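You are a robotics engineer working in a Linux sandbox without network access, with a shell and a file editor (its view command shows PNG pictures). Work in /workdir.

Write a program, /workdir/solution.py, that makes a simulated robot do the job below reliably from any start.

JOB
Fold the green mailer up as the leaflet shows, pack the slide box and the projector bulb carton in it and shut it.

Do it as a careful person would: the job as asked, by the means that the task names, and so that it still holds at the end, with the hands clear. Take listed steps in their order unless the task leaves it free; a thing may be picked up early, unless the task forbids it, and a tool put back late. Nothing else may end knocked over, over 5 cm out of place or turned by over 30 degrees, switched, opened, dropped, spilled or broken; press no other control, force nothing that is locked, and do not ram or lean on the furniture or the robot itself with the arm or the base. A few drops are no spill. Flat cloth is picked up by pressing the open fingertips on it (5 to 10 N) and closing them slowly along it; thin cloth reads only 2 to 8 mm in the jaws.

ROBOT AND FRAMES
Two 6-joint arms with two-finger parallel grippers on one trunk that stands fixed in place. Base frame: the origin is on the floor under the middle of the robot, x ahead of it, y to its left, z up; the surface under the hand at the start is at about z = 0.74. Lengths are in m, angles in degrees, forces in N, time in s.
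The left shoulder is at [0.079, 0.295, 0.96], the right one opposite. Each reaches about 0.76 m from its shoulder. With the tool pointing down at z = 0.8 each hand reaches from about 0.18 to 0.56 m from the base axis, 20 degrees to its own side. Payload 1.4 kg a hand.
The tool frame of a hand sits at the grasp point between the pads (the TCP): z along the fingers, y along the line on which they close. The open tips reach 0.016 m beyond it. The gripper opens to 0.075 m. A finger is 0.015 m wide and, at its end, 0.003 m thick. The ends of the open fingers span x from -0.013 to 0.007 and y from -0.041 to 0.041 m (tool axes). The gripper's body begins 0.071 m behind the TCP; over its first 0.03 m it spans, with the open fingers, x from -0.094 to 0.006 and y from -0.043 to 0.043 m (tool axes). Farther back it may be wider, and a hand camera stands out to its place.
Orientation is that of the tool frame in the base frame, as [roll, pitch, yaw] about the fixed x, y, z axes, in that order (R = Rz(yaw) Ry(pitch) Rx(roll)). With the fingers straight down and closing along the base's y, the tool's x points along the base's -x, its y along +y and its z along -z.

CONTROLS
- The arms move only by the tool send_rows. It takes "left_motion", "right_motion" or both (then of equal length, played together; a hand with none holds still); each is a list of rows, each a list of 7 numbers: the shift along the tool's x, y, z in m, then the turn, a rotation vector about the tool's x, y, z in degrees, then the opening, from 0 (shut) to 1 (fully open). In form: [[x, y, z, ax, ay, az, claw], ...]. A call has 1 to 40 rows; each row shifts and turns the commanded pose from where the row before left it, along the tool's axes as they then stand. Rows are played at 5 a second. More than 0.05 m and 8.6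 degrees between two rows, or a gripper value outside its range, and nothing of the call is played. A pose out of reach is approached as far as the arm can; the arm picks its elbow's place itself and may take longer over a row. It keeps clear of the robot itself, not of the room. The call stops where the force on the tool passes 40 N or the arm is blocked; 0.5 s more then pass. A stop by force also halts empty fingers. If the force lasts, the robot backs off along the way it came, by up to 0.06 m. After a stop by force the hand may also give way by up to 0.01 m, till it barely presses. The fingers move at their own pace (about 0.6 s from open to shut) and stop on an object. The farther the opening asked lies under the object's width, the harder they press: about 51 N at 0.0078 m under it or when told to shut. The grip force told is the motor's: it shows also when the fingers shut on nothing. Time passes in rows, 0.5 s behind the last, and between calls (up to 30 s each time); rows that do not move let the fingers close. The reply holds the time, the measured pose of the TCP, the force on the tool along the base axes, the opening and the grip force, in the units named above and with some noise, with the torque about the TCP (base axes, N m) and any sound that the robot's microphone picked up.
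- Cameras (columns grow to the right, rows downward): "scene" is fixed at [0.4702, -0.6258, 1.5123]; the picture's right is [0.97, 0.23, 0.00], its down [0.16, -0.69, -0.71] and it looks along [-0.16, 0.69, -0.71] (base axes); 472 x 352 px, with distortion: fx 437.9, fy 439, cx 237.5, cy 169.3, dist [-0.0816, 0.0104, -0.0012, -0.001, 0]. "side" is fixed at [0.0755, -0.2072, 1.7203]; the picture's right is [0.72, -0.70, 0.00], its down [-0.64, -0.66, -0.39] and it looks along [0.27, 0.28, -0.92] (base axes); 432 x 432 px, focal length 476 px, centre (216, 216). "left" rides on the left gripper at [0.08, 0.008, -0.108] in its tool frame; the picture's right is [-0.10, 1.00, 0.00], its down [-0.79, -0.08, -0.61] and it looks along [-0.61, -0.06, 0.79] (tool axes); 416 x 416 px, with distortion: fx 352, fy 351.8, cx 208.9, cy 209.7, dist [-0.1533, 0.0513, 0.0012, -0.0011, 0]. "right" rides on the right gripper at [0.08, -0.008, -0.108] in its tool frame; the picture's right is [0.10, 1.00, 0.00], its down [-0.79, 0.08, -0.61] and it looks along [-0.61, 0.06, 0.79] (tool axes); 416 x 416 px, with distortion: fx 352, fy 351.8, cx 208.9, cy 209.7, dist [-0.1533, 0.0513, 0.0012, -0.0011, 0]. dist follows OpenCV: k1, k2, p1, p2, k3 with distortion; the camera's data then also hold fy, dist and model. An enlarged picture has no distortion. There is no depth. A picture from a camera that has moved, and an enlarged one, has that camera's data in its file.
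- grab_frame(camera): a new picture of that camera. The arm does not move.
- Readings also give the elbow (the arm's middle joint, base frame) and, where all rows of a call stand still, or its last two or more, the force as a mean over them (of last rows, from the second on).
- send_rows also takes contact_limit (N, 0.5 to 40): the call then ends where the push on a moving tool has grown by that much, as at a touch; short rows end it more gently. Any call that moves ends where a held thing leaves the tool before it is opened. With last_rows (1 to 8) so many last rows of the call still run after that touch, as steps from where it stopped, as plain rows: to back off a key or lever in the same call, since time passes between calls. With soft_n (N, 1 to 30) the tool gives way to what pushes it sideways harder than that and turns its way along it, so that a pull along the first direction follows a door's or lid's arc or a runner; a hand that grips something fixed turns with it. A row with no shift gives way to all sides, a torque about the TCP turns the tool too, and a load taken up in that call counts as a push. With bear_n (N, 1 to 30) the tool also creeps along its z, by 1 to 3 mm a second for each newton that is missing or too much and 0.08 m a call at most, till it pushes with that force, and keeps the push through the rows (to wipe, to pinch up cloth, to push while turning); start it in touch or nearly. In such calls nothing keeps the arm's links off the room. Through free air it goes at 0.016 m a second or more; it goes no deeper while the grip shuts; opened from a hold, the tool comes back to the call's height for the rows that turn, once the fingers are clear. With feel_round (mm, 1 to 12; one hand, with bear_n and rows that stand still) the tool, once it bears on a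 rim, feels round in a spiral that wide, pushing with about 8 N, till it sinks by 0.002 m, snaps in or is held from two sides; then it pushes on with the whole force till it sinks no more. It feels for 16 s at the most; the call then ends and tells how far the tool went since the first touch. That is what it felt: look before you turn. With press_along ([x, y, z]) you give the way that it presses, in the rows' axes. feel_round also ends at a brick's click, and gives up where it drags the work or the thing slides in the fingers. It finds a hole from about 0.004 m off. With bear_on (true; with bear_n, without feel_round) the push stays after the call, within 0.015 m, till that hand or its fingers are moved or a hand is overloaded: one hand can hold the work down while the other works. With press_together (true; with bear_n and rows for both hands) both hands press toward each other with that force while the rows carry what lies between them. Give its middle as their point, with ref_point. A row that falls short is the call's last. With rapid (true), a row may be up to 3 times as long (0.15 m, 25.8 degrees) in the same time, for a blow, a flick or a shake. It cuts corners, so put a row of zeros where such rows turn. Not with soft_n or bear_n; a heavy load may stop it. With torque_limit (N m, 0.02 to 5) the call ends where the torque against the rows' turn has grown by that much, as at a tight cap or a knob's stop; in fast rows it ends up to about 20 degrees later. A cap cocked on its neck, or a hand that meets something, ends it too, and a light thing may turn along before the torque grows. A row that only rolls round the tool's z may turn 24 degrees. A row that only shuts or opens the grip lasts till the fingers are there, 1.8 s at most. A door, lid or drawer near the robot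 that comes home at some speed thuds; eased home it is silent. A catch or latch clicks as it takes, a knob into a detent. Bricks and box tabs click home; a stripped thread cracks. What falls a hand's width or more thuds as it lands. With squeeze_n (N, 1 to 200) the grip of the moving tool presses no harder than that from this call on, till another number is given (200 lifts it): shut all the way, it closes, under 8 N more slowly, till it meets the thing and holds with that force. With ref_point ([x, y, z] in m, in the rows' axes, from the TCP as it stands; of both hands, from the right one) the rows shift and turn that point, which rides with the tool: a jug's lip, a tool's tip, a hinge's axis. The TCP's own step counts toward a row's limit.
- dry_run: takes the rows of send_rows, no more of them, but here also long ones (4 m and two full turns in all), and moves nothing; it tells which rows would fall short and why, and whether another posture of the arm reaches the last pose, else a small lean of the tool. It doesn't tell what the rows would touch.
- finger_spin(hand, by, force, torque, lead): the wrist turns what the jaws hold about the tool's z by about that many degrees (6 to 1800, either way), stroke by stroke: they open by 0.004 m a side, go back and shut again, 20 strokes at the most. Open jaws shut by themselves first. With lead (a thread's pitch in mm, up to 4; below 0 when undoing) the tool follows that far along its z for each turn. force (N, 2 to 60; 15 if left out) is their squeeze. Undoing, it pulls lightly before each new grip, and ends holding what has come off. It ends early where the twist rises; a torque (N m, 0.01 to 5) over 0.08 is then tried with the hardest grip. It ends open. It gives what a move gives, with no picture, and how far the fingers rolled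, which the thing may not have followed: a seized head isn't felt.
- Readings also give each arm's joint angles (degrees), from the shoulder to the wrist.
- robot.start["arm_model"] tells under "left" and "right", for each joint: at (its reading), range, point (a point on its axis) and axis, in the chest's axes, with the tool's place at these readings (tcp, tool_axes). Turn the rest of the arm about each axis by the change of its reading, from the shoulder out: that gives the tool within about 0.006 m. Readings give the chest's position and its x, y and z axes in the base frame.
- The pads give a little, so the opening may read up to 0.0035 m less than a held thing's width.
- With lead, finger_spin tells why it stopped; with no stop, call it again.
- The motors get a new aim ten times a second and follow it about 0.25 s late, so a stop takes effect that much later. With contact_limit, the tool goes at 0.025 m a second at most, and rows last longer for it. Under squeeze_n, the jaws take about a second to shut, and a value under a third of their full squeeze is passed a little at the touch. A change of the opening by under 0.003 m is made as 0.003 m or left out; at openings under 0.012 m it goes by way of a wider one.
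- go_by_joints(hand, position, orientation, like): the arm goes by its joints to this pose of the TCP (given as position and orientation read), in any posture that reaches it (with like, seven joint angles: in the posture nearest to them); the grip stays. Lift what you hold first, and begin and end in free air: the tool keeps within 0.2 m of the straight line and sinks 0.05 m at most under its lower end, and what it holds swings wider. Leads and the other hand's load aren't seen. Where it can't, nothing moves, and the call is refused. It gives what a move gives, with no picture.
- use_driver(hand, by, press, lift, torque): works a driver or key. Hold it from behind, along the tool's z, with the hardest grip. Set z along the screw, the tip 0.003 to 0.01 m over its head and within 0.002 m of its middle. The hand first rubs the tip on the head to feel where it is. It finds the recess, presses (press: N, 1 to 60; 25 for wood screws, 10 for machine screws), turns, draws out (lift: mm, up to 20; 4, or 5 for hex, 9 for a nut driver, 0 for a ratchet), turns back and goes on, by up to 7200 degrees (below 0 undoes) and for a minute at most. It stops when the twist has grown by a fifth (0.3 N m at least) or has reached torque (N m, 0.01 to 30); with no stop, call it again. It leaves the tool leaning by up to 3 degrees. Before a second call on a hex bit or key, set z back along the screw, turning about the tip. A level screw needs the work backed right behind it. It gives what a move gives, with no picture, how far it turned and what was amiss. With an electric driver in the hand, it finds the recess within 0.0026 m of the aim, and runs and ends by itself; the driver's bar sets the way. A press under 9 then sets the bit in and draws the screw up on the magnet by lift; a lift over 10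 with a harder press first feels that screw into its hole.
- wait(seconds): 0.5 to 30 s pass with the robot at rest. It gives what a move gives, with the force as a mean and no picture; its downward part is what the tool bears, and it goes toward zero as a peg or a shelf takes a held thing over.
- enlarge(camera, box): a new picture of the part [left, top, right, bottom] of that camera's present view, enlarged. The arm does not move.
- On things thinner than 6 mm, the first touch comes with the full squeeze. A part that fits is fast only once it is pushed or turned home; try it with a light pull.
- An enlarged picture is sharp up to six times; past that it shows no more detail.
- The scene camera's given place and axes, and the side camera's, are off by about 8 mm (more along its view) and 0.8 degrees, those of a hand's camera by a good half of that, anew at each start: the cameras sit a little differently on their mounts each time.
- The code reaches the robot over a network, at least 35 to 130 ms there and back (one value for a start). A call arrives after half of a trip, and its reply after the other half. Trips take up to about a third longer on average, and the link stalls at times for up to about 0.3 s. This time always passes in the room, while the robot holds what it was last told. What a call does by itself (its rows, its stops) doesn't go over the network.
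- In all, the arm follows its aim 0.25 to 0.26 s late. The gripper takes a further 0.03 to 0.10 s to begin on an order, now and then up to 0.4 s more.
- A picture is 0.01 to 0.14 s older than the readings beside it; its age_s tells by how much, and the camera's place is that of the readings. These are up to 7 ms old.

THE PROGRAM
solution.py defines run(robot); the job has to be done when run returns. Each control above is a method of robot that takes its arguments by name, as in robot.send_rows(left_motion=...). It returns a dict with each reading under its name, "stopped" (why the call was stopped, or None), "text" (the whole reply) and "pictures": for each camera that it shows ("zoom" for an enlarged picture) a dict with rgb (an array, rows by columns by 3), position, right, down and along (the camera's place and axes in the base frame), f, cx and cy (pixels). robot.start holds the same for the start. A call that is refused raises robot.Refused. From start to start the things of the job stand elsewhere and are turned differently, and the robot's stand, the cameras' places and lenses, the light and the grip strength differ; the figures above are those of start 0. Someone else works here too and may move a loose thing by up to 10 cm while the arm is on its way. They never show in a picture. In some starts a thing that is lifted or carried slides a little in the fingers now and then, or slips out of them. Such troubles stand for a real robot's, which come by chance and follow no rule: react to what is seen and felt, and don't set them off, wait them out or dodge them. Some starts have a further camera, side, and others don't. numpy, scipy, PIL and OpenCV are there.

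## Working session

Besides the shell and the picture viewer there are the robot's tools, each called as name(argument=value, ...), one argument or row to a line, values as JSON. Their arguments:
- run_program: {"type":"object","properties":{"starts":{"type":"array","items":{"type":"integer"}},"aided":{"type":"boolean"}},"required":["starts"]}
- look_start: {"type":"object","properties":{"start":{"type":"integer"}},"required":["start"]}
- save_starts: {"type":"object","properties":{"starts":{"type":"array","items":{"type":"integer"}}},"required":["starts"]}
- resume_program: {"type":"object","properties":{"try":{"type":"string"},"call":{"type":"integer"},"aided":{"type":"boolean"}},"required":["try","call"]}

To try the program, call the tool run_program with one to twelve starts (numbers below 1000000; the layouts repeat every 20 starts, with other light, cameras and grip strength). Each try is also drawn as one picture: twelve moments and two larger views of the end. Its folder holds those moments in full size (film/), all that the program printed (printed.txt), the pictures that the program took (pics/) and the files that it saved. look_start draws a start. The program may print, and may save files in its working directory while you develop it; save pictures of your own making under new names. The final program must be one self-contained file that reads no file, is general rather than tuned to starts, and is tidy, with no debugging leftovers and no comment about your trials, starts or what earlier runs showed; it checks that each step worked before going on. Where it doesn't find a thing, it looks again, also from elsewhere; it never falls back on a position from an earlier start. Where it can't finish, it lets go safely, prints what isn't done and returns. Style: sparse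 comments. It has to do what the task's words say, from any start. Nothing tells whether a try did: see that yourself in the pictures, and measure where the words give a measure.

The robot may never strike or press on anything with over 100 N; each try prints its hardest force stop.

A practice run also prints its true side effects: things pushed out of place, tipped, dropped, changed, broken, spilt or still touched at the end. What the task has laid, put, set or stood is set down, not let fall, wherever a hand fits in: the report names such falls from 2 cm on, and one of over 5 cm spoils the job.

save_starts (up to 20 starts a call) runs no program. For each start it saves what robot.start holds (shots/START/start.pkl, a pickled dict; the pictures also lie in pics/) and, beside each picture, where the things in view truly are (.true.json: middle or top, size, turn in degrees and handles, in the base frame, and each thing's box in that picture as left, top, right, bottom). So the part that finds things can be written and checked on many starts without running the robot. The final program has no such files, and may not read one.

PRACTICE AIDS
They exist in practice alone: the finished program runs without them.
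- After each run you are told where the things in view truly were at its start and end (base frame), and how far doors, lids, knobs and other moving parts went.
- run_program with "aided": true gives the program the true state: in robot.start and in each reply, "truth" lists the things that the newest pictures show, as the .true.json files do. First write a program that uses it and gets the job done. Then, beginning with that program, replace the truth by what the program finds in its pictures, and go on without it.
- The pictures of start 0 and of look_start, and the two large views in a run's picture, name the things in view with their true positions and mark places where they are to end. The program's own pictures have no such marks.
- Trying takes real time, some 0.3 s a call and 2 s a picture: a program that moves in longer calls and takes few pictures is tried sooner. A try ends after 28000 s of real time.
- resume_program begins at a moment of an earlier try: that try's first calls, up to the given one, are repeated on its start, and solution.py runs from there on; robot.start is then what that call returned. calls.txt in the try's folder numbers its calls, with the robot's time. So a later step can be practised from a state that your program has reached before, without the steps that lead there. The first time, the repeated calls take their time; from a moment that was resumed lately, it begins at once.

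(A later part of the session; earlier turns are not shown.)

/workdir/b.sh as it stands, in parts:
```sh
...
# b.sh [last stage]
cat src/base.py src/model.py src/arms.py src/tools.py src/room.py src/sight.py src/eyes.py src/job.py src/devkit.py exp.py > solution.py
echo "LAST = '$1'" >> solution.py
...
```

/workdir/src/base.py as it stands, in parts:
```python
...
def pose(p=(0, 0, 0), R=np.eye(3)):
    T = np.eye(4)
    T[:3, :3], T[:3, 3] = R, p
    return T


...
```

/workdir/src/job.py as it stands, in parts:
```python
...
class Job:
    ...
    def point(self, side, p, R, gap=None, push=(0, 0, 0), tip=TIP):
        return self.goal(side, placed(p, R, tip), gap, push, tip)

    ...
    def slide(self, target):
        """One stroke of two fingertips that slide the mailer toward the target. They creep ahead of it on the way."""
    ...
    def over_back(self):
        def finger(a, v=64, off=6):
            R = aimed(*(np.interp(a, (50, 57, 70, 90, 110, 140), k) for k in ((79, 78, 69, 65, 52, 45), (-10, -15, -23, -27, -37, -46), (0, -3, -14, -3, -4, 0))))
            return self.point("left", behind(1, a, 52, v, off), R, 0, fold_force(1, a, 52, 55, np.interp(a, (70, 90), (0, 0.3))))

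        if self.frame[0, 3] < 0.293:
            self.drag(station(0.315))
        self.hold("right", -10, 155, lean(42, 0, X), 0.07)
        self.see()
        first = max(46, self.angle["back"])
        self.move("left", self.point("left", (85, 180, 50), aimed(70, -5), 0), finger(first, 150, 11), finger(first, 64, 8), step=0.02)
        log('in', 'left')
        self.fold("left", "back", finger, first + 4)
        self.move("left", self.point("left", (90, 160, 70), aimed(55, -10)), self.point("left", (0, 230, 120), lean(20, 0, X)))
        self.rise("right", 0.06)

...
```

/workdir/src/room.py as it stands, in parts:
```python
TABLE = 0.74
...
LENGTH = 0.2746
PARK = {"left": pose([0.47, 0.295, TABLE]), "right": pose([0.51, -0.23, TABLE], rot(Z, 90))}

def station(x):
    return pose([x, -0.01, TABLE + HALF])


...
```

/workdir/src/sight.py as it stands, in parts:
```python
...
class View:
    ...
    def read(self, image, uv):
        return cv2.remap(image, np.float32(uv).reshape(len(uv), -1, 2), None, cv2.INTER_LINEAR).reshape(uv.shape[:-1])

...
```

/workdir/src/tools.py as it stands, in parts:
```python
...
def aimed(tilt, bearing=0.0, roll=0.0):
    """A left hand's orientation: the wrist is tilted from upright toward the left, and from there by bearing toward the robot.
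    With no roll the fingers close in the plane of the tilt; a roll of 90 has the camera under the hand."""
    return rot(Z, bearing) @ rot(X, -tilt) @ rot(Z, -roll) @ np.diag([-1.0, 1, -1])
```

```bash
cd /workdir && sed -n 346,700p src/job.py
```

```text
    def shift(self):
        self.drag(station(0.4))
        self.move("right", self.point("right", (-10, 170, 80), lean(40, 0, X)))

    def pry_front(self):
        for _ in range(3):
            self.pry("left", -116.3 + self.angle["front"] / 8, 66, X, 29, 4)
            self.see({"front": (0, 50)})
            if self.angle["front"] > 16:
                break

    def fold_front(self):
        def finger(a, back=0):
            flank = np.radians(max(a, 76))
            p = behind(-1, a, 64.6, -45, 5 + back) + 12 * np.array([np.cos(flank), 0, -np.sin(flank)])
            force = fold_force(-1, a, 55, 10, np.interp(a, (10, 50, 80), (1.5, 0.7, 0.3)))
            return self.point("left", np.maximum(p, (-200, -100, 4)), lean(10, np.interp(a, (50, 150), (30, 20)), X), 0, force)

        self.hold("right", -10, 170, lean(42, 0, X), 0.07)
        self.travel("left", pose(-0.012 * X) @ finger(self.angle["front"]).T, 0, 0.83)
        self.against("left", [finger(a) for a in range(int(self.angle["front"]), 60, 6)])
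        self.fold("left", "front", finger, 60)
        self.rise("left", 0.06)

    def ear(self, side, wall):
        """Turns an ear in and presses it against its wall, so that it springs back to about square.
        Only the fingertip touches it, low down, as the wall would give otherwise."""
        end, name = (1 if wall == "back" else -1), f"left {wall} ear"
        tilts, yaws = ((-5, -5, 0, 19), (45, 55, 75, 75)) if wall == "back" else ((12, 12, 3, -10), (70,) * 4)

        def finger(a, shift=(0, 0, 0)):
            T = panel_poses(np.eye(4), {wall: 78, name: a})[name]
            tilt, yaw = (np.interp(a, (0, 45, 100, 160), k) for k in (tilts, yaws))
            p = np.maximum(1000 * at(T, mm(end * 69, 112, -6)), (-99, 0, 15)) + shift
            force = np.interp(a, (-10, 10, 50, 80, 170), (0, 3, 3, 1.8, 1.8))
            return self.point(side, p, rot(X, -37) @ rot(Y, -tilt) @ rot(Z, yaw) @ lean(0), 0, force * T[:3, 2])

        self.move(side, finger(-25, (0, 75, 80)), finger(-25, (10 * end, 45, 15)))
        self.move(side, finger(-25, (10 * end, 0, 0)), finger(-20), step=0.015)
        for asked in (175,):
            self.against(side, [finger(a) for a in np.linspace(-10, asked, 21)])
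            log('ear', side)
            self.arms.wait(2)
            self.against(side, [slack(finger(a)) for a in np.linspace(asked, 70, 12)[1:]] + [slack(finger(65, (0, 65, 85)))])
            self.see({f"{side} {wall} ear": (0, 130), wall: (50, 90)})

    def ears(self, side):
        """The other hand stands in the box, where its fingers also keep the walls from passing upright."""
        holder, R = other(side), lean(15, 0, X)
        self.move(side, self.point(side, (-30, 210, 120), lean(30)))
        self.rise(holder, max(0, 0.84 - self.arms[holder].aim[2, 3]))
        self.move(holder, self.point(holder, (-5, 120, 100), R, 0.05), self.point(holder, (0, 45, 90), R))
        self.hold(holder, 0, 45, R, FULL)
        self.see()
        self.ear(side, "back")
        self.ear(side, "front")

    def left_ears(self):
        self.ears("left")

    def right_ears(self):
        self.rise("right", 0.09)
        self.ears("right")

    def pinch_front(self, side):
        """Takes the front wall between the pads and holds it upright."""
        def grip(a, up=0, gap=None, push=0, back=0):
            R = rot(Y, a - 90 - back) @ lean(24, 0, X)
            return self.point(side, behind(-1, a, 44, 48, 0) - up * R[:, 2], R, gap, (0, 0, -push))

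        first = self.angle["front"]
        back = np.clip(first - 72, 0, 17)
        self.move(side, grip(first, 65, 0.04, back=back), grip(first, back=back), grip(first, back=back / 6))
        self.move(side, Goal(gap=0), rest=6, squeeze_n=30)
        log('pinched', side)
        self.move(side, grip(first, push=4), grip(89, push=8), turn=4)
        self.held = (side, self.arms[side].true(), self.frame, self.arms[side].push[:3])
        self.angle["front"] = 89
        self.see()

    def prop_back(self, side):
        def finger(a, v=66, off=4, f=0):
            R = aimed(*(np.interp(a, (50, 57, 70, 85), k) for k in ((79, 78, 69, 66), (-10, -12, -12, -12))))
            return self.point(side, behind(1, a, 48, v, off), R, 0, (-f, 0, 0))

        clear, first = self.point(side, (0, 160, 90), lean(42, 24), 0), min(78, self.angle["back"] - 2)
        self.move(side, clear, finger(first, 150, 12), finger(first, 66, 10), step=0.02)
        self.move(side, finger(90, f=2), step=0.004, rest=4)
        self.move(side, finger(76, 66, 6), step=0.004)
        self.move(side, finger(76, 150, 12), clear, step=0.02)
        self.see({"back": (60, 92)})

    def raise_flap(self, side):
        """The holder tips the mailer, so that a finger gets under the side flap. It stands the flap up and bends it over the ears."""
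        holder = other(side)
        level, sign = self.arms[holder].aim, 1 if side == "left" else -1

        def arc(centre, a, r, force, out=42, near=24):
            c, s = np.cos(np.radians(a)), np.sin(np.radians(a))
            return self.point(side, (-30, centre[0] + r * c, centre[1] + r * s), lean(out, near), 0, (0, -s * force, c * force))

        def lifting(a, r):
            return arc((83.3, 0), a, r, np.interp(a, (3, 25), (0, 1.1)), np.interp(a, (20, 70), (54, 42)), np.interp(a, (10, 50), (10, 24)))

        self.move(side, self.point(side, (-30, 238, 70), lean(54, 10), 0))
        tipped = about(at(self.frame, mm(0, -sign * 83.3, 0)), self.frame[:3, 0], 6.5 * sign) @ level
        self.arms.go({holder: Goal(tipped, push=-Z), side: lifting(2.5, 150)}, step=0.015, turn=2, rest=2)
        self.move(side, lifting(3, 123), step=0.01)
        self.arms.go({holder: Goal(level, push=self.held[3]), side: lifting(5, 121)}, step=0.008, turn=2)
        self.angle.update({side + " outer": 9, side + " top": 5, side + " inner": 5})
        self.see({side + " outer": (0, 20)})
        self.against(side, [lifting(a, 118) for a in range(15, 90, 10)])
        self.against(side, [arc((83.3, 65), a, 51, 2) for a in range(90, 166, 15)])
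        self.angle.update({side + " outer": 90, side + " top": 72, side + " inner": 12})
        self.see({side + " outer": (0, 100), side + " top": (0, 100)})

    def sweep_in(self, side):
        """The other hand takes the flap over and sweeps the inner wall down, with the first one behind the outer wall."""
        sweeper = other(side)
        self.move(sweeper, Goal(gap=0.03, push=0 * Z), rest=2, squeeze_n=200)
        self.rise(sweeper, 0.075)
        self.move(sweeper, self.point(sweeper, (-20, 10, 120), lean(20, 23), 0), self.point(sweeper, (-3, -27, 105), lean(20, 23)))
        self.move(sweeper, self.point(sweeper, (-3, -25, 68), lean(20, 23), 0, (0, 0, -2)), step=0.01)
        R = lean(42, 24)
        self.move(side, self.point(side, (-30, 55, 100), R), self.point(side, (-10, 108, 85), R), self.point(side, (-10, 96, 45), R), step=0.02)
        self.see({side + " top": (40, 110)})
        for v, z, out, push, back in ((-26, 40, 25, (0, -2), 0), (-45, 18, 30, (-1, -1), 1), (-64, 11, 38, (-3, -1), 3)):
            self.arms.go({sweeper: self.point(sweeper, (-10, v, z), lean(out, 23), 0, (0, *push)), side: self.point(side, (-10, 88, 40), R, 0, (0, -back, 0))}, step=0.012)
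            log('in', sweeper)

    def clamp(self, side):
        """The two hands squeeze the walls onto the ears. The one inside then draws its wall down and plants itself on the base."""
        sweeper, R = other(side), lean(42, 24)
        for z, push, back in ((11, (-6, 0), 6), (11, (-10, 0), 10), (11, (-12, 0), 12), (5, (-8, -6), 8), (5, (-4, -10), 2)):
            self.arms.go({sweeper: self.point(sweeper, (-10, -72, z), lean(40, 24), 0, (0, *push)), side: self.point(side, (-10, 88, 22), R, 0, (0, -back, 0))}, step=0.012, rest=2)
            log('in', sweeper)
        self.move(side, Goal(push=0 * Z), self.point(side, (-10, 115, 70), R))
        self.angle.update({side + " top": 81, side + " inner": 95})
        self.see()

    def presser(self, side, z, out=10, push=(0, 0), v=78):
        return self.point(side, (-12, v, z), lean(out, 24), 0.004, (0, *push))

    def seat(self, side):
        """Presses on the top strip while the other hand keeps the tab over its slot."""
        sweeper, clicks = other(side), self.arms.clicks
        self.move(side, self.presser(side, 110, 20, v=130), self.presser(side, 85))
        self.move(side, self.presser(side, 71), self.presser(side, 69, 10, (0, -6)), step=0.005, rest=2)
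        for f, b, z, d in ((6, 4, 5, 4), (10, 5, 10, 0), (14, 5, 12, 0), (18, 5, 12, 0), (18, 1, 12, 0)):
            self.arms.go({sweeper: self.point(sweeper, (-8, -73, z), lean(40, 23), 0, (0, -b, -d)), side: self.presser(side, 69, 10, (-0.5 * b, -f))}, rest=4)
            log(f'seat {f} {self.arms.clicks}', side)
            if self.arms.clicks > clicks:
                break
        self.arms.go({sweeper: self.point(sweeper, (-10, -72, 5), lean(40, 24), 0, (0, -2, -10)), side: self.presser(side, 69, 10, (0, -6))})
        self.move(side, self.presser(side, 70), self.presser(side, 90), self.presser(side, 110, 20, v=130))
        self.see()

    def latch(self, side):
        sweeper, clicks = other(side), self.arms.clicks
        for _ in range(3):
            self.clamp(side)
            if self.arms.clicks == clicks:
                if self.angle["back"] < 87:
                    self.prop_back(side)
                self.seat(side)
            if self.arms.clicks > clicks:
                break
            self.move(side, self.point(side, (-10, 110, 70), lean(42, 24), 0), self.point(side, (-10, 90, 22), lean(42, 24)), step=0.015)
        else:
            raise Trouble(f"the {side} tab does not click into its slot")
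        self.move(sweeper, self.point(sweeper, (-10, -72, 5), lean(40, 24), 0, (0, 0, -6)), self.point(sweeper, (-10, -62, 16), lean(40, 23)))
        self.move(sweeper, self.point(sweeper, (-10, -10, 80), lean(35, 23)), self.point(sweeper, (-10, 50, 110), lean(25, 23)), self.point(sweeper, (-20, 150, 120), lean(25, 20)))
        self.see()
        self.move(side, self.presser(side, 110, 20, v=110), self.presser(side, 85, 0))
        self.move(side, self.presser(side, 70, 0), self.presser(side, 67, 0, (0, -15)), step=0.005, rest=3)
        self.rise(side, 0.05)
        self.move(side, self.point(side, (-20, 150, 120), lean(25, 20)))
        self.angle.update({side + " top": 92, side + " inner": 88})
        self.see()

    def upright(self):
        self.rise("left", 0.09)
        self.pinch_front("left")
        self.prop_back("right")

    def raised(self):
        self.raise_flap("right")

    def rolled(self):
        self.sweep_in("right")

    def seat_right(self):
        self.latch("right")

    def raised_left(self):
        self.pinch_front("right")
        self.raise_flap("left")

    def rolled_left(self):
        self.sweep_in("left")

    def seat_left(self):
        self.latch("left")

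    def stow(self, name, floor):
        """Sets an item down in the box, with the hand tipped back a little to stay off the lid."""
        def spot(yaw, u=7, v=0, z=0):
            return self.frame @ pose(mm(u, v, z + 3) + floor * Z, rot(Y, -5) @ rot(Z, yaw))

        def plan(T):
            side = "left" if T[1, 3] > self.frame[1, 3] else "right"
            self.move(other(side), self.point(other(side), (-30, 230, 130), lean(15, 10)))
            for G in grasps(True):
                for yaw in (90, -90):
                    if self.reaches(side, T @ G, spot(yaw) @ G):
                        return side, G, yaw
            raise Trouble(f"the {name} is out of reach")

        side, G, yaw = self.pick(name, plan)
        sign, over = (1 if side == "left" else -1), 80 - 1000 * floor
        self.travel(side, spot(yaw, -30, sign * 220, over) @ G, height=0.8)
        self.move(side, Goal(spot(yaw, -30, sign * 30, over) @ G), Goal(spot(yaw, -12, 0, over) @ G), Goal(spot(yaw, -10, 0, over - 25) @ G), step=0.02)
        self.move(side, Goal(spot(yaw, 5, 0, 10) @ G), step=0.012)
        self.move(side, Goal(spot(yaw) @ G, push=-2 * Z), step=0.004, rest=2)
        log('put', side)
        self.move(side, Goal(gap=self.arms[side].opening + 0.006, push=np.zeros(3)), rest=3, squeeze_n=200)
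        self.move(side, Goal(spot(yaw, 5, 0, 15) @ G), step=0.005)
        self.move(side, Goal(spot(yaw, -10, 0, over - 20) @ G), Goal(spot(yaw, -25, 0, over + 10) @ G), Goal(spot(yaw, -30, sign * 200, over + 20) @ G), step=0.02)
        self.see()
        self.spot_item(name, self.frame @ pose(mm(4, 0, 0) + floor * Z, rot(Z, 90)))

    def pack(self):
        self.stow("slide box", HALF)
        self.stow("bulb carton", HALF + SIZE["slide box"][2])

    def carry(self, side, target):
        """Slides the box, held by its front wall, to the target."""
        a = self.arms[side]
        self.move(side, Goal(push=1 * unit(target[:3, 3] - self.frame[:3, 3]) - Z), Goal(target @ inv(self.frame) @ a.true()), step=0.012, turn=3, rest=2)
        self.press(side, 6)
        self.frame = target
        self.see()
        self.held = (side, a.true(), self.frame, a.push[:3])

    def let_go(self, side, back=0.07, tilt=12):
        a = self.arms[side]
        self.move(side, Goal(gap=0.02, push=0 * Z), rest=2, squeeze_n=200)
        self.move(side, Goal(about(at(a.aim, TIP), self.frame[:3, 1], -tilt) @ a.aim), Goal(about(at(a.aim, TIP), self.frame[:3, 1], -tilt) @ a.aim @ pose(-back * Z)))

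    def pinch_lid(self, side):
        R = aimed(55, 0, -90)
        self.move(side, self.point(side, (-10, 190, 170), aimed(40, 10, -45), 0.03), *[self.point(side, (53, 48, 125) - d * R[:, 2], R) for d in (100, 0)])
        self.move(side, Goal(gap=0), rest=6, squeeze_n=50)
        self.press(side, 5)
        self.held = (side, self.arms[side].true(), self.frame, self.arms[side].push[:3])
        self.see()

    def overfold(self, side, name, spot, table, asked, force):
        """Bends a flap of the lid far over with a fingertip at that spot of the blank, so that it springs back to about square."""
        def finger(a, shift=(0, 0, 0)):
            T = panel_poses(np.eye(4), {"back": 89.5, name: a})[name]
            R = aimed(*(np.interp(a, (0, 30, 90, 120, 150, 170), k) for k in table))
            return self.point(side, 1000 * at(T, mm(*spot, -5)) + shift, R, 0, np.interp(a, (-10, 10), (0, force)) * T[:3, 2])

        self.move(side, finger(-15, (-50, 150, 30)), finger(-15, (0, 100, 20)), finger(-15))
        self.against(side, [finger(a) for a in np.linspace(-10, asked, asked // 9)])
        log('over', side)
        self.arms.wait(2)
        self.against(side, [slack(finger(a)) for a in np.linspace(asked, 0.4 * asked, 11)[1:]] + [slack(finger(0.37 * asked, (-10, 110, 30)))])
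        self.see({name.replace("left", side): (0, 130)})

    def wing(self, side):
        self.overfold(side, "left wing", (116.7 + 40, 72 + 40), ((58, 58, 58, 58, 62, 64), (-12, -7, 14, 24, 42, 54), (-5, -15, 0, 0, 0, 0)), 175, 2.8)

    def place(self):
        self.pinch_front("right")
        self.carry("right", station(0.375))
        self.let_go("right")

    def tuck(self):
        self.pinch_lid("right")
        self.overfold("left", "tuck", (216.5 + 46, 5), ((50, 50, 45, 42, 40, 40), (-8, -4, 14, 35, 58, 70), (0, 0, 20, 60, 120, 150)), 102, 4.4)

    def wing1(self):
        self.wing("left")
        self.let_go("right", 0.1, 0)

    def wing2(self):
        self.pinch_front("left")
        self.wing("right")
        self.carry("left", station(0.36))
        self.let_go("left")

    def fork(self, side, lid, bend, b, push=(0, 0), off=0.0, up=0.0, tilt=0.0):
        """One fingertip lies on the tuck, b mm from its crease, and the other on the lid."""
        P = panel_poses(np.eye(4), {"back": 89.5, "lid": lid, "tuck": bend})
        q, R = 1000 * at(P["tuck"], mm(216.5 + b, 8, -1.5)), rot(Y, tilt) @ lean(np.interp(lid, (15, 60), (28, 12)), 0, X)
        gap = (off + 1.5 + (q - 1000 * at(P["lid"], mm(216.5, 0, 0))) @ P["lid"][:3, 2]) / -(R[:, 1] @ P["lid"][:3, 2]) / 1000
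        return self.point(side, q + up * Z, R, gap, (push[0], 0, -push[1]), pad(-gap))

    def shut(self):
        side = "left"
        self.move("right", self.point("right", (-10, 190, 110), aimed(55, 0, -90)))
        self.move(side, self.point(side, (-80, 70, 170), lean(28, 0, X)), self.point(side, (-60, 40, 222), lean(28, 0, X)), self.fork(side, 0, 60, 34, off=8, up=38), self.fork(side, 0, 60, 34, off=8, up=10))
        self.move(side, self.fork(side, 0, 80, 32, (0, 2), 8, tilt=8), self.fork(side, 0, 100, 30, (0.5, 4.5), 6, tilt=8), self.fork(side, 0, 102, 30, (0, 5), tilt=8), step=0.005)
        self.angle["tuck"] = 102
        self.see({"lid": (0, 20)})
        for part in (((8, 105, 30, (0, 5), 0, 0, 5), (15, 108, 30, (0, 5.5))), ((22, 110, 30, (0, 6)), (30, 112, 32, (0, 6.5))), ((38, 113, 34, (0, 7), 0, 0, -2), (45, 114, 35, (0.3, 7.5), 0, 0, -4)),
                     ((52, 114, 35, (0.7, 8), 0, 0, -7),), ((59, 114, 35, (1, 8), 0, 0, -12),), ((67, 114, 35, (1.2, 8), 0, 0, -19),)):
            self.move(side, *[self.fork(side, *k) for k in part], step=0.006, rest=1)
            log(f'lid {part[-1][:2]}', side)
        self.angle["tuck"] = 106
        self.see({"lid": (40, 95)})

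    def shut2(self):
        side = "left"

        def thumb(lid, s, force, gap=FULL):
            T = panel_poses(np.eye(4), {"back": 89.5, "lid": lid})["lid"]
            return self.point(side, 1000 * at(T, mm(116.7 + s, 8, -1.5)), lean(12, 0, X), gap, force * T[:3, 2], pad(gap))

        self.move(side, thumb(70, 52, 7), step=0.006, turn=4, rest=2)
        self.angle["tuck"] = 92
        self.see({"lid": (40, 95)})
        self.move(side, thumb(80, 60, 6), thumb(91, 65, 10), step=0.006, rest=2)
        log(f'lid', side)
        self.move(side, thumb(90, 65, 0), step=0.001)
        self.rise(side, 0.06)
        self.see({"lid": (0, 95)})

    STAGES = "survey square pry_back raise_back over_back shift pry_front fold_front left_ears right_ears upright raised rolled seat_right raised_left rolled_left seat_left pack place tuck wing1 wing2 shut shut2".split()
```

```bash
cd /workdir && cat src/devkit.py exp.py fake.py lib.py p12.py mont.py show.sh; ls
```

```text
import pickle, glob, os


class Counted:
    def __init__(self, robot, n=0):
        self.robot, self.n, self.start, self.Refused, self.time = robot, n, robot.start, robot.Refused, robot.start['time']
        self.truth = {t['name']: t for t in robot.start.get('truth', [])}

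    def __getattr__(self, name):
        def call(**k):
            self.n += 1
            r = getattr(self.robot, name)(**k)
            self.time = r.get('time', self.time)
            if name in ('grab_frame', 'enlarge'):
                self.truth.update({t['name']: t for t in r.get('truth', [])})
            else:
                self.truth = {}
            return r
        return call


_init = View.__init__
def _keep(self, *a):
    _init(self, *a)
    self.args = a
View.__init__ = _keep


def nick(n):
    return "".join(w[0].upper() if w in ("left", "right") else w[:2] for w in n.split())


def f3(v, k=1000):
    return "[" + " ".join(f"{x*k:.0f}" for x in v) + "]"


def true_frame():
    t = RB.truth.get("green mailer")
    return t and pose([*t["centre"][:2], 0.7415], rot(Z, (t["yaw"] + 180) % 180 - 90))


def true_angles():
    return {t["name"][13:].replace(" wall top", " top").replace(" wall", "").replace("lid wing", "wing").replace(" flap", "").replace("lid tuck", "tuck"): t["now"]
            for t in RB.truth.values() if "now" in t and t["name"].startswith("green mailer ")}


def true_item(name):
    return next((pose([*t["centre"][:2], t["centre"][2] - .0095], rot(Z, t["yaw"])) for n, t in RB.truth.items() if n.endswith(name) and 'goal' not in n), None)


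def gauge():
    return JOB.__dict__.get('gauge', np.eye(4))


def log(tag, s=None):
    if s is None:
        return print(tag)
    a, Mi = JOB.arms[s], inv(JOB.frame)
    print(tag, s[0], f3(at(Mi @ a.aim, TIP)), 'e', f3(at(Mi @ a.true(), TIP) - at(Mi @ a.aim, TIP)), f'g{a.opening*1000:.1f}')


def log_see(views, before, doubt, share):
    import sys
    F, A, B = true_frame(), true_angles(), JOB.angle
    last = JOB.__dict__.setdefault('shown', dict.fromkeys(CREASES, 0.0))
    s = ' '.join(f"{nick(c)}={B[c]:.0f}" + (f"/{A[c]:.0f}" if c in A and abs(A[c] - B[c]) > 2.5 else '' if c in A else '?')
                 for c in CREASES if c in doubt or abs(A.get(c, B[c]) - last[c]) > 2.5 or abs(A.get(c, B[c]) - B[c]) > 7)
    last.update({c: A.get(c, B[c]) for c in CREASES if c in doubt or abs(A.get(c, B[c]) - last[c]) > 2.5})
    e = '' if F is None else misfit(gauge() @ F, JOB.frame)[[0, 1, 5]] * (1000, 1000, 1)
    f = sys._getframe(2)
    print(f' @{RB.n} {f.f_code.co_name}', f3(JOB.frame[:2, 3]), f'{swing(X, JOB.frame[:3, 0], Z):.0f}', ('E' + f3(e, 1)) if len(e) and np.abs(e).max() > 1.5 else '', f's{share:.1f}' if share < .55 else '', s)
    pickle.dump(([v.args for v in views], before, doubt, JOB.frame, B, RB.truth, gauge()), open(f'see_{RB.n:03d}.pkl', 'wb'))


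def log_item(views, name, near, T, score):
    G = true_item(name)
    e = None if G is None or T is None else misfit(gauge() @ G, T)
    print(f' @{RB.n} item', name[:5], f'{score:.2f}', None if T is None else f3(T[:3, 3]), '' if e is None else f3([*e[:3] * 1000, (e[5] + 90) % 180 - 90], 1))
    pickle.dump(([v.args for v in views], name, near, T, RB.truth, gauge()), open(f'item_{RB.n:03d}_{name[:2]}.pkl', 'wb'))


def log_survey(views, chi):
    F = true_frame()
    if F is not None:
        JOB.gauge = JOB.frame @ inv(F)
    print('survey', [sum(v.name == s for v in views) for s in SIDES], len(views), f'chi {np.median(chi):.2f} {chi.max():.2f}', '' if F is None else f3(misfit(F, JOB.frame)[[0, 1, 5]] * (1000, 1000, 1), 1),
          *[f3(JOB.arms[s].offset, 1) for s in SIDES])


def peek(p=(0, 0, 40), h=.2):
    for n in JOB.eyes.fixed:
        JOB.eyes.zoom(n, at(JOB.frame, mm(*p) + h * np.array(box((-1, 1), (-1, 1), (0,)))))


def save(name):
    arms = JOB.arms
    arms.wait(0.5)
    pickle.dump((RB.n, RB.time, name, {k: v for k, v in JOB.eyes.__dict__.items() if k not in ('robot', 'arms')}, {k: v for k, v in JOB.__dict__.items() if k not in ('arms', 'robot', 'eyes')},
                 {s: {k: v for k, v in arms[s].__dict__.items() if k != 'kin'} for s in SIDES}, MODEL), open(f'cp_{name}.pkl', 'wb'))
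    print(f'== {name} {RB.n} t={RB.time:.0f}')


def begin(robot, cls):
    """Returns the name of the last stage that is done."""
    global RB, JOB, MODEL
    done = None
    if robot.start['time'] > 0:
        cks = [pickle.load(open(f, 'rb')) for f in sorted(glob.glob('/workdir/runs/*/cp_*.pkl'), reverse=True)[:900]]
        best = min(cks, key=lambda ck: abs(ck[1] - robot.start['time']) / 10 + 300 * sum(np.abs(ck[5][s]['read'][:3, 3] - robot.start[s + '_position']).max() for s in SIDES))
        print('resuming', best[2], best[0], round(best[1] - robot.start['time'], 2))
        n, _, done, eyes, job, arms, MODEL = best
        robot.start['arm_model'], robot.start['pictures'] = MODEL, eyes['lens']
        RB = Counted(robot, n)
        JOB = cls(RB)
        JOB.__dict__.update(job)
        JOB.eyes.__dict__.update(eyes)
        for s in SIDES:
            JOB.arms[s].__dict__.update(arms[s])
    else:
        RB, MODEL = Counted(robot), robot.start['arm_model']
        JOB = cls(RB)
    return done


def run(robot):
    done = begin(robot, Job)
    stages = Job.STAGES[Job.STAGES.index(done) + 1:] if done else Job.STAGES
    try:
        for name in stages[:stages.index(LAST) + 1] if LAST in stages else stages:
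            getattr(JOB, name)()
            save(name)
    except Trouble as e:
        print("TROUBLE", e)
        peek()
        for s in SIDES:
            log('end', s)

from lib import *
import lib, clr
G=lib.__dict__
for n in ('log','log_see','log_item','log_survey','peek'): G[n]=lambda *a,**k:None
exec(open('src/job.py').read(),G)
REC=[]; STAGE=['']
class FR:
    def __init__(s): s.start=pickle.load(open('shots/18/start.pkl','rb'))
def play(self,orders,carrying=False,**o):
    for s,r in orders.items():
        a=self[s]; a.cmd=a.read=r[-1][0]; a.q=a.kin.solve(a.read)[0]; a.opening=max(a.gap,JOB.width if a.gap==0 and o.get('squeeze_n') else 0)
    if STAGE[0].startswith('seat') and o.get('rest',1): pass
_order=lib.Arm.order
def order(self,T,gap,push,tip):
    r=_order(self,T,gap,push,tip); REC.append((STAGE[0],self.side,self.aim,max(gap,self.opening if gap==0 else 0),JOB.frame,dict(JOB.angle),self.solve(self.aim)[1],np.linalg.norm(turn_of(self.aim[:3,:3].T@T[:3,:3])))); return r
lib.Arm.order=order; lib.Arm.true=lambda s:s.__dict__.get('aim') if 'aim' in s.__dict__ else s.kin.chain(s.q)[0]
lib.Arms.play=play; lib.Arms.wait=lambda s,t:None; G['print']=lambda *a,**k:None
AFTER={'pry_back':{'back':18},'raise_back':{'back':54},'over_back':{'back':80},'pry_front':{'front':22},'fold_front':{'front':85}}
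class FJ(lib.Job):
    width=0; off=np.eye(4)
    def see(self,doubt={},*a,**k):
        for c in doubt:
            self.angle[c]=AFTER.get(STAGE[0],{}).get(c,{'back':80 if 'ears' in STAGE[0] else 89,'front':80,'tuck':57,'lid':0 if doubt[c][1]<30 else 90}.get(c,97 if ('ear' in c or 'wing' in c) else self.angle[c]))
    def drag(self,t):
        self.slide(t); self.frame=t@self.off
    def seat(self,side):
        lib.Job.seat(self,side); self.arms.clicks+=1
    def find(self,n): self.width=SIZE[n][1]
    def spot_item(self,*a): return True
def dry(home=.305,off=np.eye(4),first='pry_back',last=None):
    global JOB
    REC.clear(); STAGE[0]=''; JOB=FJ(FR()); JOB.off=off; JOB.frame=station(home)@off; JOB.item={n:PARK[s] for n,s in zip(SIZE,SIDES)}
    JOB.retire(*SIDES); S=lib.Job.STAGES; JOB.drag(station(home))
    for n in S[S.index(first):S.index(last)+1 if last else None]:
        STAGE[0]=n; JOB.width=0
        try: getattr(JOB,n)()
        except Trouble as e: print(n,'TROUBLE',e)
    return list(REC)
if __name__=='__main__':
    H=np.full((140,240),.2); who=np.full(H.shape,-1); S=lib.Job.STAGES
    for home in (.27,.305):
        R=dry(home); print(len(R))
        for n in S:
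            r=[x for x in R if x[0]==n]
            if not r: continue
            pl=[];
            for x in r:
                P=np.vstack(list(clr.body(x[1],x[2],x[3])[0].values()))
                d=np.maximum(np.array([-1,-1,.80])-P[:,:3],P[:,:3]-[.16,1,.89]); pl.append((np.linalg.norm(np.maximum(d,0),axis=1)-P[:,3]).min())
                if n=='pack': continue
                for p in P[P[:,2]-P[:,3]<.82]:
                    k=int(p[3]/.005+.5); i,j=int((.75-p[0])/.005),int((.6-p[1])/.005); h=p[2]-p[3]-.74; sl=np.s_[max(0,i-k):i+k+1,max(0,j-k):j+k+1]
                    who[sl]=np.where(h<H[sl],S.index(n),who[sl]); H[sl]=np.minimum(H[sl],h)
            print(home,n,len(r),'spare %.0f lean %.0f plate %.0f'%(min(x[6] for x in r),max(x[7] for x in r),1000*min(pl)))
    im=np.full(H.shape+(3,),255,np.uint8)
    for h,c in ((.075,(220,220,220)),(.055,(150,220,220)),(.04,(80,160,255)),(.028,(0,0,220))): im[H<h]=c
    im=cv2.resize(im,None,fx=6,fy=6,interpolation=0); px=lambda P:(np.c_[(.6-P[:,1]),(.75-P[:,0])]*1200).astype(np.int32)
    for v in np.arange(-.5,.6,.1): cv2.line(im,*map(tuple,px(np.array([[.05,v],[.75,v]])).tolist()),(120,120,120),1); cv2.putText(im,f'{v:.1f}',tuple(px(np.array([[.73,v]]))[0].tolist()),0,.5,0)
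    for v in np.arange(.1,.75,.1): cv2.line(im,*map(tuple,px(np.array([[v,-.6],[v,.6]])).tolist()),(120,120,120),1); cv2.putText(im,f'{v:.1f}',tuple(px(np.array([[v,.59]]))[0].tolist()),0,.5,0)
    for i in range(2,140,5):
        for j in range(2,240,5):
            if H[i,j]<.055: cv2.putText(im,str(who[i,j]),(j*6-6,i*6+6),0,.4,0)
    for s,n in zip(SIDES,SIZE): cv2.polylines(im,[px(footprint(n,PARK[s]))],True,(255,0,0),2)
    cv2.imwrite('v/a.png',im); print(list(enumerate(S)))
import sys,pickle,glob,json,os,time
for f in ('base','model','arms','tools','room','sight','eyes'): exec(open(f'/workdir/src/{f}.py').read())
from mont import mont
np.set_printoptions(precision=2,suppress=True,linewidth=200)
def overlay(v,frame,angle,reach=.003):
    im=np.clip(v.rgb*(0.55+.45*v.free[...,None]),0,255).astype(np.uint8)[:,:,::-1].copy(); im=cv2.resize(im,None,fx=2,fy=2)
    poses=stacked(frame,angle)
    for T,(n,p) in zip(poses,PANELS.items()):
        o=np.pad(p[3],((0,0),(0,1))); o[:,2]=HALF*np.sign((v.T[:3,3]-T[:3,3])@T[:3,2])
        for a,b in zip(o,np.roll(o,-1,0)):
            uv=v.project(at(T,np.linspace(a,b,max(2,int(np.linalg.norm(b-a)/.004)))))
            for q in uv: cv2.circle(im,tuple(np.clip(2*q+.5,-50,2000).round().astype(int).tolist()),1,(0,0,255),-1)
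    return im
def truth_of(s):
    T={}
    for f in glob.glob(f'/workdir/shots/{s}/pics/*.true.json'):
        t=json.load(open(f)); t=t if isinstance(t,list) else t['things']; T.update({x['name']:x for x in t})
    return T
def frame_of(T):
    m=T['green mailer']; return pose([*m['centre'][:2],.7415],rot(Z,(m['yaw']+180)%180-90))
FLAT=dict.fromkeys(CREASES,0.)
def err(D): return np.r_[D[:3,3]*1000,turn_of(D[:3,:3])]
from lib import *
ims=[]
for f in sys.argv[1:]:
    A,name,near,T,truth,G=pickle.load(open(f,'rb')); V=[View(*a) for a in A]
    for v in V:
        im=np.clip(v.rgb*(0.55+.45*v.free[...,None]),0,255).astype(np.uint8)[:,:,::-1].copy(); im=cv2.resize(im,None,fx=2,fy=2)
        if T is not None:
            for q in v.project(at(T,ring(name,0))): cv2.circle(im,tuple(np.clip(2*q+.5,-50,2000).round().astype(int).tolist()),2,(0,255,255),-1)
        ims.append(im)
mont(ims,'v/a.png',3,520)
import sys,cv2,numpy as np
def mont(files,out,cols=3,size=None,label=True):
    ims=[cv2.imread(f) if isinstance(f,str) else f for f in files]
    if size:
        ims=[cv2.resize(i,None,fx=size/max(i.shape[:2]),fy=size/max(i.shape[:2]),interpolation=cv2.INTER_CUBIC if size>max(i.shape[:2]) else cv2.INTER_AREA) for i in ims]
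    h=max(i.shape[0] for i in ims);w=max(i.shape[1] for i in ims)
    rows=(len(ims)+cols-1)//cols
    M=np.zeros((rows*h,cols*w,3),np.uint8)
    for k,i in enumerate(ims):
        r,c=divmod(k,cols);M[r*h:r*h+i.shape[0],c*w:c*w+i.shape[1]]=i
        if label and isinstance(files[k],str): cv2.putText(M,files[k].split('/')[-1][:-4],(c*w+3,r*h+13),0,.45,(0,255,255),1)
    cv2.imwrite(out,M)
if __name__=='__main__':
    mont(sys.argv[4:],sys.argv[1],int(sys.argv[2]),int(sys.argv[3]) or None)
#!/bin/bash
# show.sh cols size n : montage of last n pics of last run
d=$(ls -d runs/* | tail -1); date +%T
python3 mont.py v/a.png $1 $2 $(ls $d/pics/*.png | tail -$3)
b.sh
cal1.py
cal2.py
cal3.py
clr.py
col.py
d1.py
d10.py
d11.py
d12.py
d13.py
d14.py
d15.py
d2.py
d3.py
d4.py
d5.py
d6.py
d7.py
d8.py
d9.py
dev.py
dry1.py
dry2.py
dry3.py
dry4.py
exp.py
exp_roll.py
fake.py
fr1.py
fr2.py
g1.py
lay.py
lib.py
mont.py
opt.py
p1.py
p10.py
p11.py
p12.py
p13.py
p14.py
p2.py
p3.py
p4.py
p5.py
p6.py
p7.py
p8.py
p9.py
pics
plot.py
pre.py
runs
shots
show.sh
solution.py
src
start0
t1.py
v
```

```bash
cd /workdir && python3 - <<'E'
import re
def sub(f,a,b,n=1):
    s=open(f).read(); assert s.count(a)>=1,(f,a); open(f,'w').write(s.replace(a,b) if n==0 else s.replace(a,b,n))
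sub('fake.py',"JOB.frame=station(home)@off;","JOB.frame=station(home+.02)@off;")
sub('fake.py',"self.slide(t); self.frame=t@self.off","self.slide(t@pose(1e-3*X)); self.frame=t@self.off")
sub('src/job.py','self.point("left", (85, 180, 50), aimed(70, -5), 0)','self.point("left", (85, 155, 70), aimed(70, -5), 0)')
sub('src/room.py','pose([0.47, 0.295, TABLE])','pose([0.47, 0.305, TABLE])')
E
cat clr.py | head -40; time python3 fake.py; ls runs | tail -5; ls runs/$(ls runs | tail -1) | head -30
```

```text
import pickle
for f in ('base','model','arms'): exec(open(f'/workdir/src/{f}.py').read())
from scipy.spatial.distance import cdist
st=pickle.load(open('/workdir/shots/18/start.pkl','rb'))
K={s:Kin(st['arm_model'][s],np.array(st['chest position'])) for s in SIDES}
def line(a,b,r,step=8):
    a,b=np.array(a,float),np.array(b,float); n=max(2,int(np.linalg.norm(b-a)/step)+1)
    return np.c_[np.linspace(a,b,n),np.full(n,r)]
import functools
@functools.lru_cache(None)
def hand(gap,sign):
    P={}; f=[]; t0=[]
    for z,x0 in ((15,-5),(10,-11),(4,-17),(-3,-24),(-11,-32),(-20,-41),(-30,-52),(-40,-66),(-52,-96)):
        r=(2.5+.28*(16-z))/2
        for s in (1,-1): (t0 if z>5 else f).append(line([6-r,s*(gap/2+r),z],[x0+r,s*(gap/2+r),z],r))
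    P['tip']=np.vstack(t0); P['finger']=np.vstack(f)
    w=max(44,gap/2+27)
    P['rail']=np.vstack([line([-91,y,z],[-1,y,z],7,10) for y in np.linspace(-37,37,7) for z in (-67,-81)]+[line([-91,s*(w-5),-65],[-1,s*(w-5),-65],5,10) for s in (1,-1)])
    P['box']=line([-85,-5,-97],[-85,5,-97],12)
    P['cyl']=line([-44,0,-100],[-44,0,-170],29,15)
    P['cam']=np.vstack([line([-15,0,-122],[80,8*sign,-122],6),line([88,8*sign,-121],[88,8*sign,-121],18)])
    return {k:v/1000 for k,v in P.items()}
def body(s,T,gap):
    k=K[s]; q,m=k.solve(T); F,p,a=k.chain(q)
    P={n:np.c_[at(T,v[:,:3]),v[:,3]] for n,v in hand(round(gap*1000),1 if s=='left' else -1).items()}
    w=at(T,[-.044,0,-.166])
    P['m5']=line(w*1e3,(w+a[4]*.042)*1e3,30,15)/1e3
    P['j4']=line(p[3]*1e3,p[4]*1e3,32,15)/1e3
    P['fore']=line(p[2]*1e3,p[3]*1e3,32,15)/1e3
    return P,q,m
def poly_d(Q,O):
    A,B=O,np.roll(O,-1,0); E=B-A; D=Q[:,None]-A
    t=np.clip((D*E).sum(2)/(E*E).sum(1),0,1); d=np.linalg.norm(D-t[...,None]*E,axis=2).min(1)
    c=((A[:,1]>Q[:,1:])!=(B[:,1]>Q[:,1:]))&(Q[:,:1]<A[:,0]+(Q[:,1:]-A[:,1])*E[:,0]/np.where(E[:,1]==0,1e-12,E[:,1]))
    return np.where(c.sum(1)%2,0,d)
def dists(P,frame,ang):
    out={}; names=list(P); S=np.vstack([P[n] for n in names]); idx=np.cumsum([0]+[len(P[n]) for n in names[:-1]])
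    def put(k,d):
        for n,v in zip(names,np.minimum.reduceat(d-S[:,3],idx)): out[n,k]=v*1000
    for k,T in panel_poses(frame,ang).items():
raise_back TROUBLE the left hand cannot reach [0.27 0.06 0.81] ([  25.   57.  165. -122.   46.   19.])
2005
0.27 pry_back 41 spare 33 lean 0 plate 9
0.27 raise_back 90 spare 1 lean 0 plate 26
0.27 over_back 160 spare 1 lean 0 plate 30
0.27 shift 59 spare 35 lean 0 plate 64
0.27 pry_front 34 spare 7 lean 0 plate 88
0.27 fold_front 78 spare 3 lean 0 plate 5
0.27 left_ears 210 spare 9 lean 0 plate 74
0.27 right_ears 229 spare 12 lean 0 plate 62
0.27 upright 64 spare 3 lean 2 plate 85
0.27 raised 52 spare 33 lean 0 plate 63
0.27 rolled 48 spare 37 lean 0 plate 63
0.27 seat_right 86 spare 36 lean 0 plate 74
0.27 raised_left 73 spare 33 lean 0 plate 63
0.27 rolled_left 48 spare 38 lean 0 plate 63
0.27 seat_left 86 spare 37 lean 0 plate 74
0.27 pack 160 spare 20 lean 0 plate 88
0.27 place 27 spare 40 lean 0 plate 79
0.27 tuck 99 spare 10 lean 0 plate 96
0.27 wing1 86 spare 3 lean 2 plate 77
0.27 wing2 123 spare 3 lean 4 plate 75
0.27 shut 54 spare 23 lean 0 plate 86
0.27 shut2 17 spare 36 lean 0 plate 85
1994
0.305 pry_back 41 spare 37 lean 0 plate 44
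0.305 raise_back 134 spare 6 lean 0 plate 54
0.305 over_back 103 spare 5 lean 1 plate 65
0.305 shift 61 spare 32 lean 0 plate 52
0.305 pry_front 34 spare 7 lean 0 plate 88
0.305 fold_front 78 spare 3 lean 0 plate 5
0.305 left_ears 210 spare 9 lean 0 plate 74
0.305 right_ears 229 spare 12 lean 0 plate 62
0.305 upright 64 spare 3 lean 2 plate 85
0.305 raised 52 spare 33 lean 0 plate 63
0.305 rolled 48 spare 37 lean 0 plate 63
0.305 seat_right 86 spare 36 lean 0 plate 74
0.305 raised_left 73 spare 33 lean 0 plate 63
0.305 rolled_left 48 spare 38 lean 0 plate 63
0.305 seat_left 86 spare 37 lean 0 plate 74
0.305 pack 160 spare 20 lean 0 plate 88
0.305 place 27 spare 40 lean 0 plate 79
0.305 tuck 99 spare 10 lean 0 plate 96
0.305 wing1 86 spare 3 lean 2 plate 77
0.305 wing2 123 spare 3 lean 4 plate 75
0.305 shut 54 spare 23 lean 0 plate 86
0.305 shut2 17 spare 36 lean 0 plate 85
[(0, 'survey'), (1, 'square'), (2, 'pry_back'), (3, 'raise_back'), (4, 'over_back'), (5, 'shift'), (6, 'pry_front'), (7, 'fold_front'), (8, 'left_ears'), (9, 'right_ears'), (10, 'upright'), (11, 'raised'), (12, 'rolled'), (13, 'seat_right'), (14, 'raised_left'), (15, 'rolled_left'), (16, 'seat_left'), (17, 'pack'), (18, 'place'), (19, 'tuck'), (20, 'wing1'), (21, 'wing2'), (22, 'shut'), (23, 'shut2')]
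118_start6
119_start16
119_start18
119_start19
119_start6
calls.txt
cp_square.pkl
cp_survey.pkl
film
film.png
item_067_sl.pkl
item_073_bu.pkl
item_075_sl.pkl
item_083_sl.pkl
item_086_bu.pkl
item_094_bu.pkl
pics
printed.txt
see_096.pkl
see_107.pkl
see_118.pkl
solution.py
real	0m9.538s
user	0m9.572s
sys	0m0.096s
```

View /workdir/v/a.png

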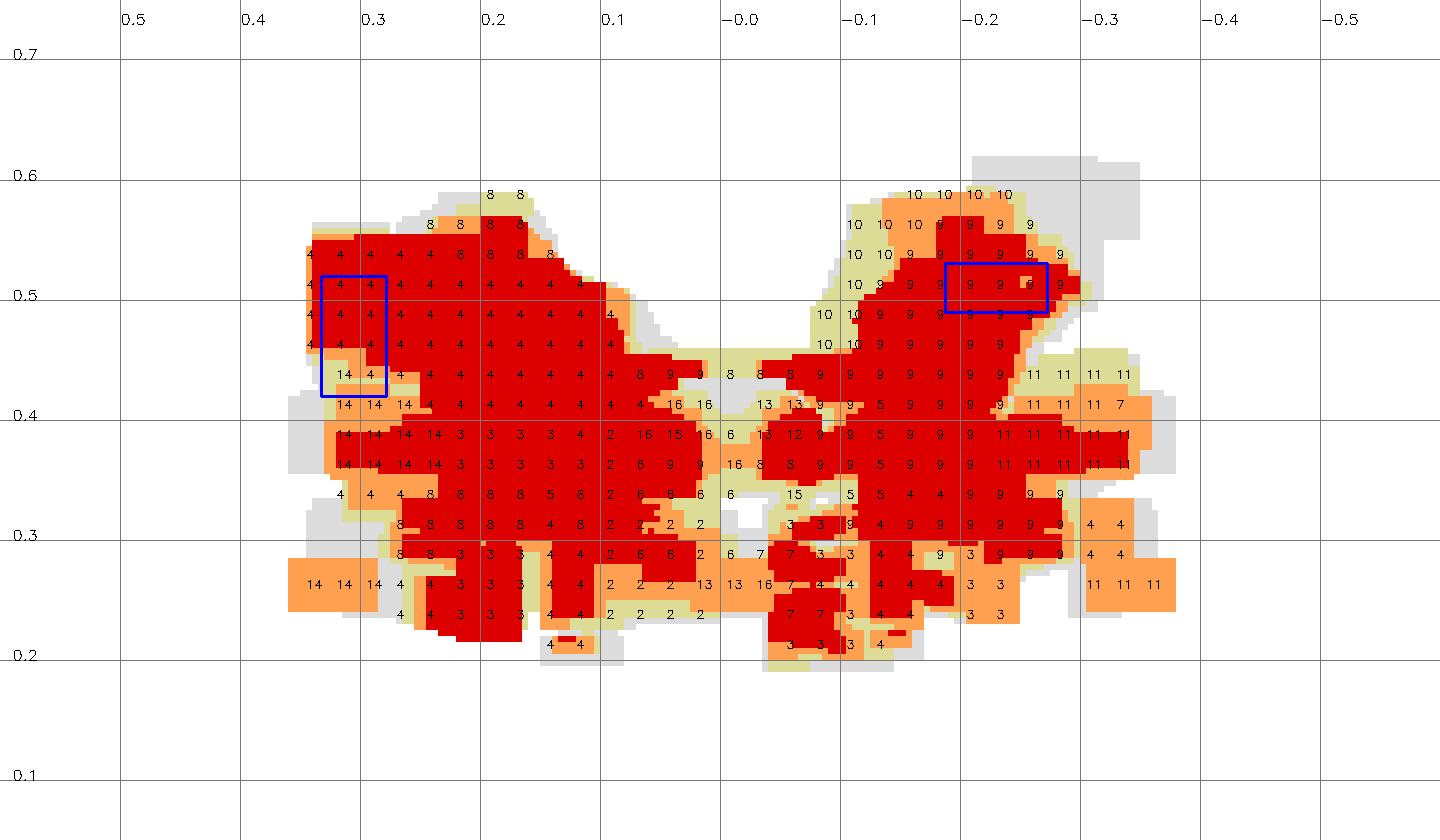

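```bash
cd /workdir && cat runs/119_start16/printed.txt | cut -c1-150; cat runs/119_start16/calls.txt | sed -n '100,104p' | cut -c1-200
```

```text
survey [12, 12] 28 chi 0.48 1.02 [4 -2 0] [1 0 -1 -2 2 4] [0 0 -0 -2 1 -2]
== survey 62 t=79
 @67 item slide 0.99 [603 245 740] [-1 3 1 -1]
 @72 item bulb  1.00 [626 -123 740] [1 -1 1 -1]
 @74 item slide 0.46 [597 236 740] [8 10 1 2]
picked l [299 129 10] e [0 1 -2] g53.6
put l [225 249 10] e [-3 2 -2] g53.6
 @83 item slide 0.96 [478 294 740] [-3 -1 1 1]
 @86 item bulb  0.36 [626 -123 740] [1 -1 1 -1]
 @91 item bulb  0.37 [622 -92 740] [-22 -23 1 88]
 @97 item bulb  0.37 [621 -93 740] [-20 -23 1 -88]
 @106 item bulb  1.00 [626 -124 740] [1 -0 1 -1]
 @109 item bulb  0.35 [626 -124 740] [1 -1 1 -1]
 @115 item bulb  0.63 [627 -122 740] [-0 -1 1 1]
picked r [127 -186 11] e [-1 3 -4] g39.0
put r [-62 -251 11] e [-5 3 -3] g39.0
 @125 item bulb  0.81 [496 -279 740] [2 0 1 -0]
 @126 square [419 -36] 33   
slid l [-18 193 1] e [1 -5 2] g0.0
slid r [-137 -51 1] e [16 -2 3] g0.0
 @137 slide [337 -15] 12   
slid l [-16 148 1] e [1 -0 2] g0.0
slid r [-84 -114 1] e [16 1 3] g0.0
 @148 slide [309 -7] 3   
slid l [-12 133 1] e [-7 3 1] g0.0
slid r [-28 -137 1] e [14 4 3] g0.0
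 @159 slide [309 -8] 3   
slid l [-12 133 1] e [-5 2 1] g0.0
slid r [-28 -136 1] e [11 2 3] g0.0
 @170 slide [308 -8] 2   
== square 171 t=179
pry1 l [77 107 2] e [2 -3 0] g70.5
pry2 l [66 107 28] e [1 -2 -4] g57.2
 @181 pry_back [303 -10] 2   ba=15
== pry_back 182 t=200
raised l [-0 61 63] e [13 3 12] g59.3
 @196 raise_back [301 -5] 4 E[-0 2 -0]  ba=55 Lbaea=4?
== raise_back 197 t=238
 @204 over_back [302 -5] 4 E[2 1 -0]  
in l [88 64 38] e [1 1 1] g0.0
fold 156 l [7 64 27] e [8 4 4] g0.0
 @211 fold [299 -6] 6 E[3 0 -0]  ba=82 Lbaea=-1
== over_back 214 t=276
slid l [118 120 1] e [-14 4 1] g0.0
slid r [85 -148 1] e [-30 -1 2] g0.0
 @225 slide [395 -12] -3   ba=76?
slid l [-18 137 1] e [1 -2 2] g0.0
slid r [-1 -133 1] e [-15 -3 1] g0.0
 @236 slide [395 -12] -3   
slid l [-17 136 1] e [1 1 2] g0.0
slid r [-3 -133 1] e [-14 -3 1] g0.0
 @247 slide [396 -11] -2   
== shift 249 t=309
pry1 l [-81 66 2] e [-3 -2 0] g66.8
pry2 l [-76 66 19] e [0 -2 -4] g49.9
 @256 pry_front [394 -12] -2   fr=9 ba=71 Lwi=-3?
pry1 l [-80 66 2] e [-5 0 0] g65.8
pry2 l [-75 66 19] e [-6 2 -1] g60.6
 @263 pry_front [391 -12] -2   fr=19
== pry_front 264 t=344
~1 fold 156 l [-6 -45 26] e [-25 13 -22] g0.0
 @276 fold [421 -13] -11 E[2 -2 -0]  fr=56 Lto=3?
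fold 166 l [-2 -45 18] e [-9 -5 17] g0.0
 @283 fold [421 -13] -11 E[2 -2 -0]  fr=88 Lfrea=-11 Rfrea=-9/-12
== fold_front 285 t=399
100 112.8 s wait
101 112.8 s enlarge
102 112.9 s grab_frame
103 113.0 s enlarge
104 113.4 s enlarge
```

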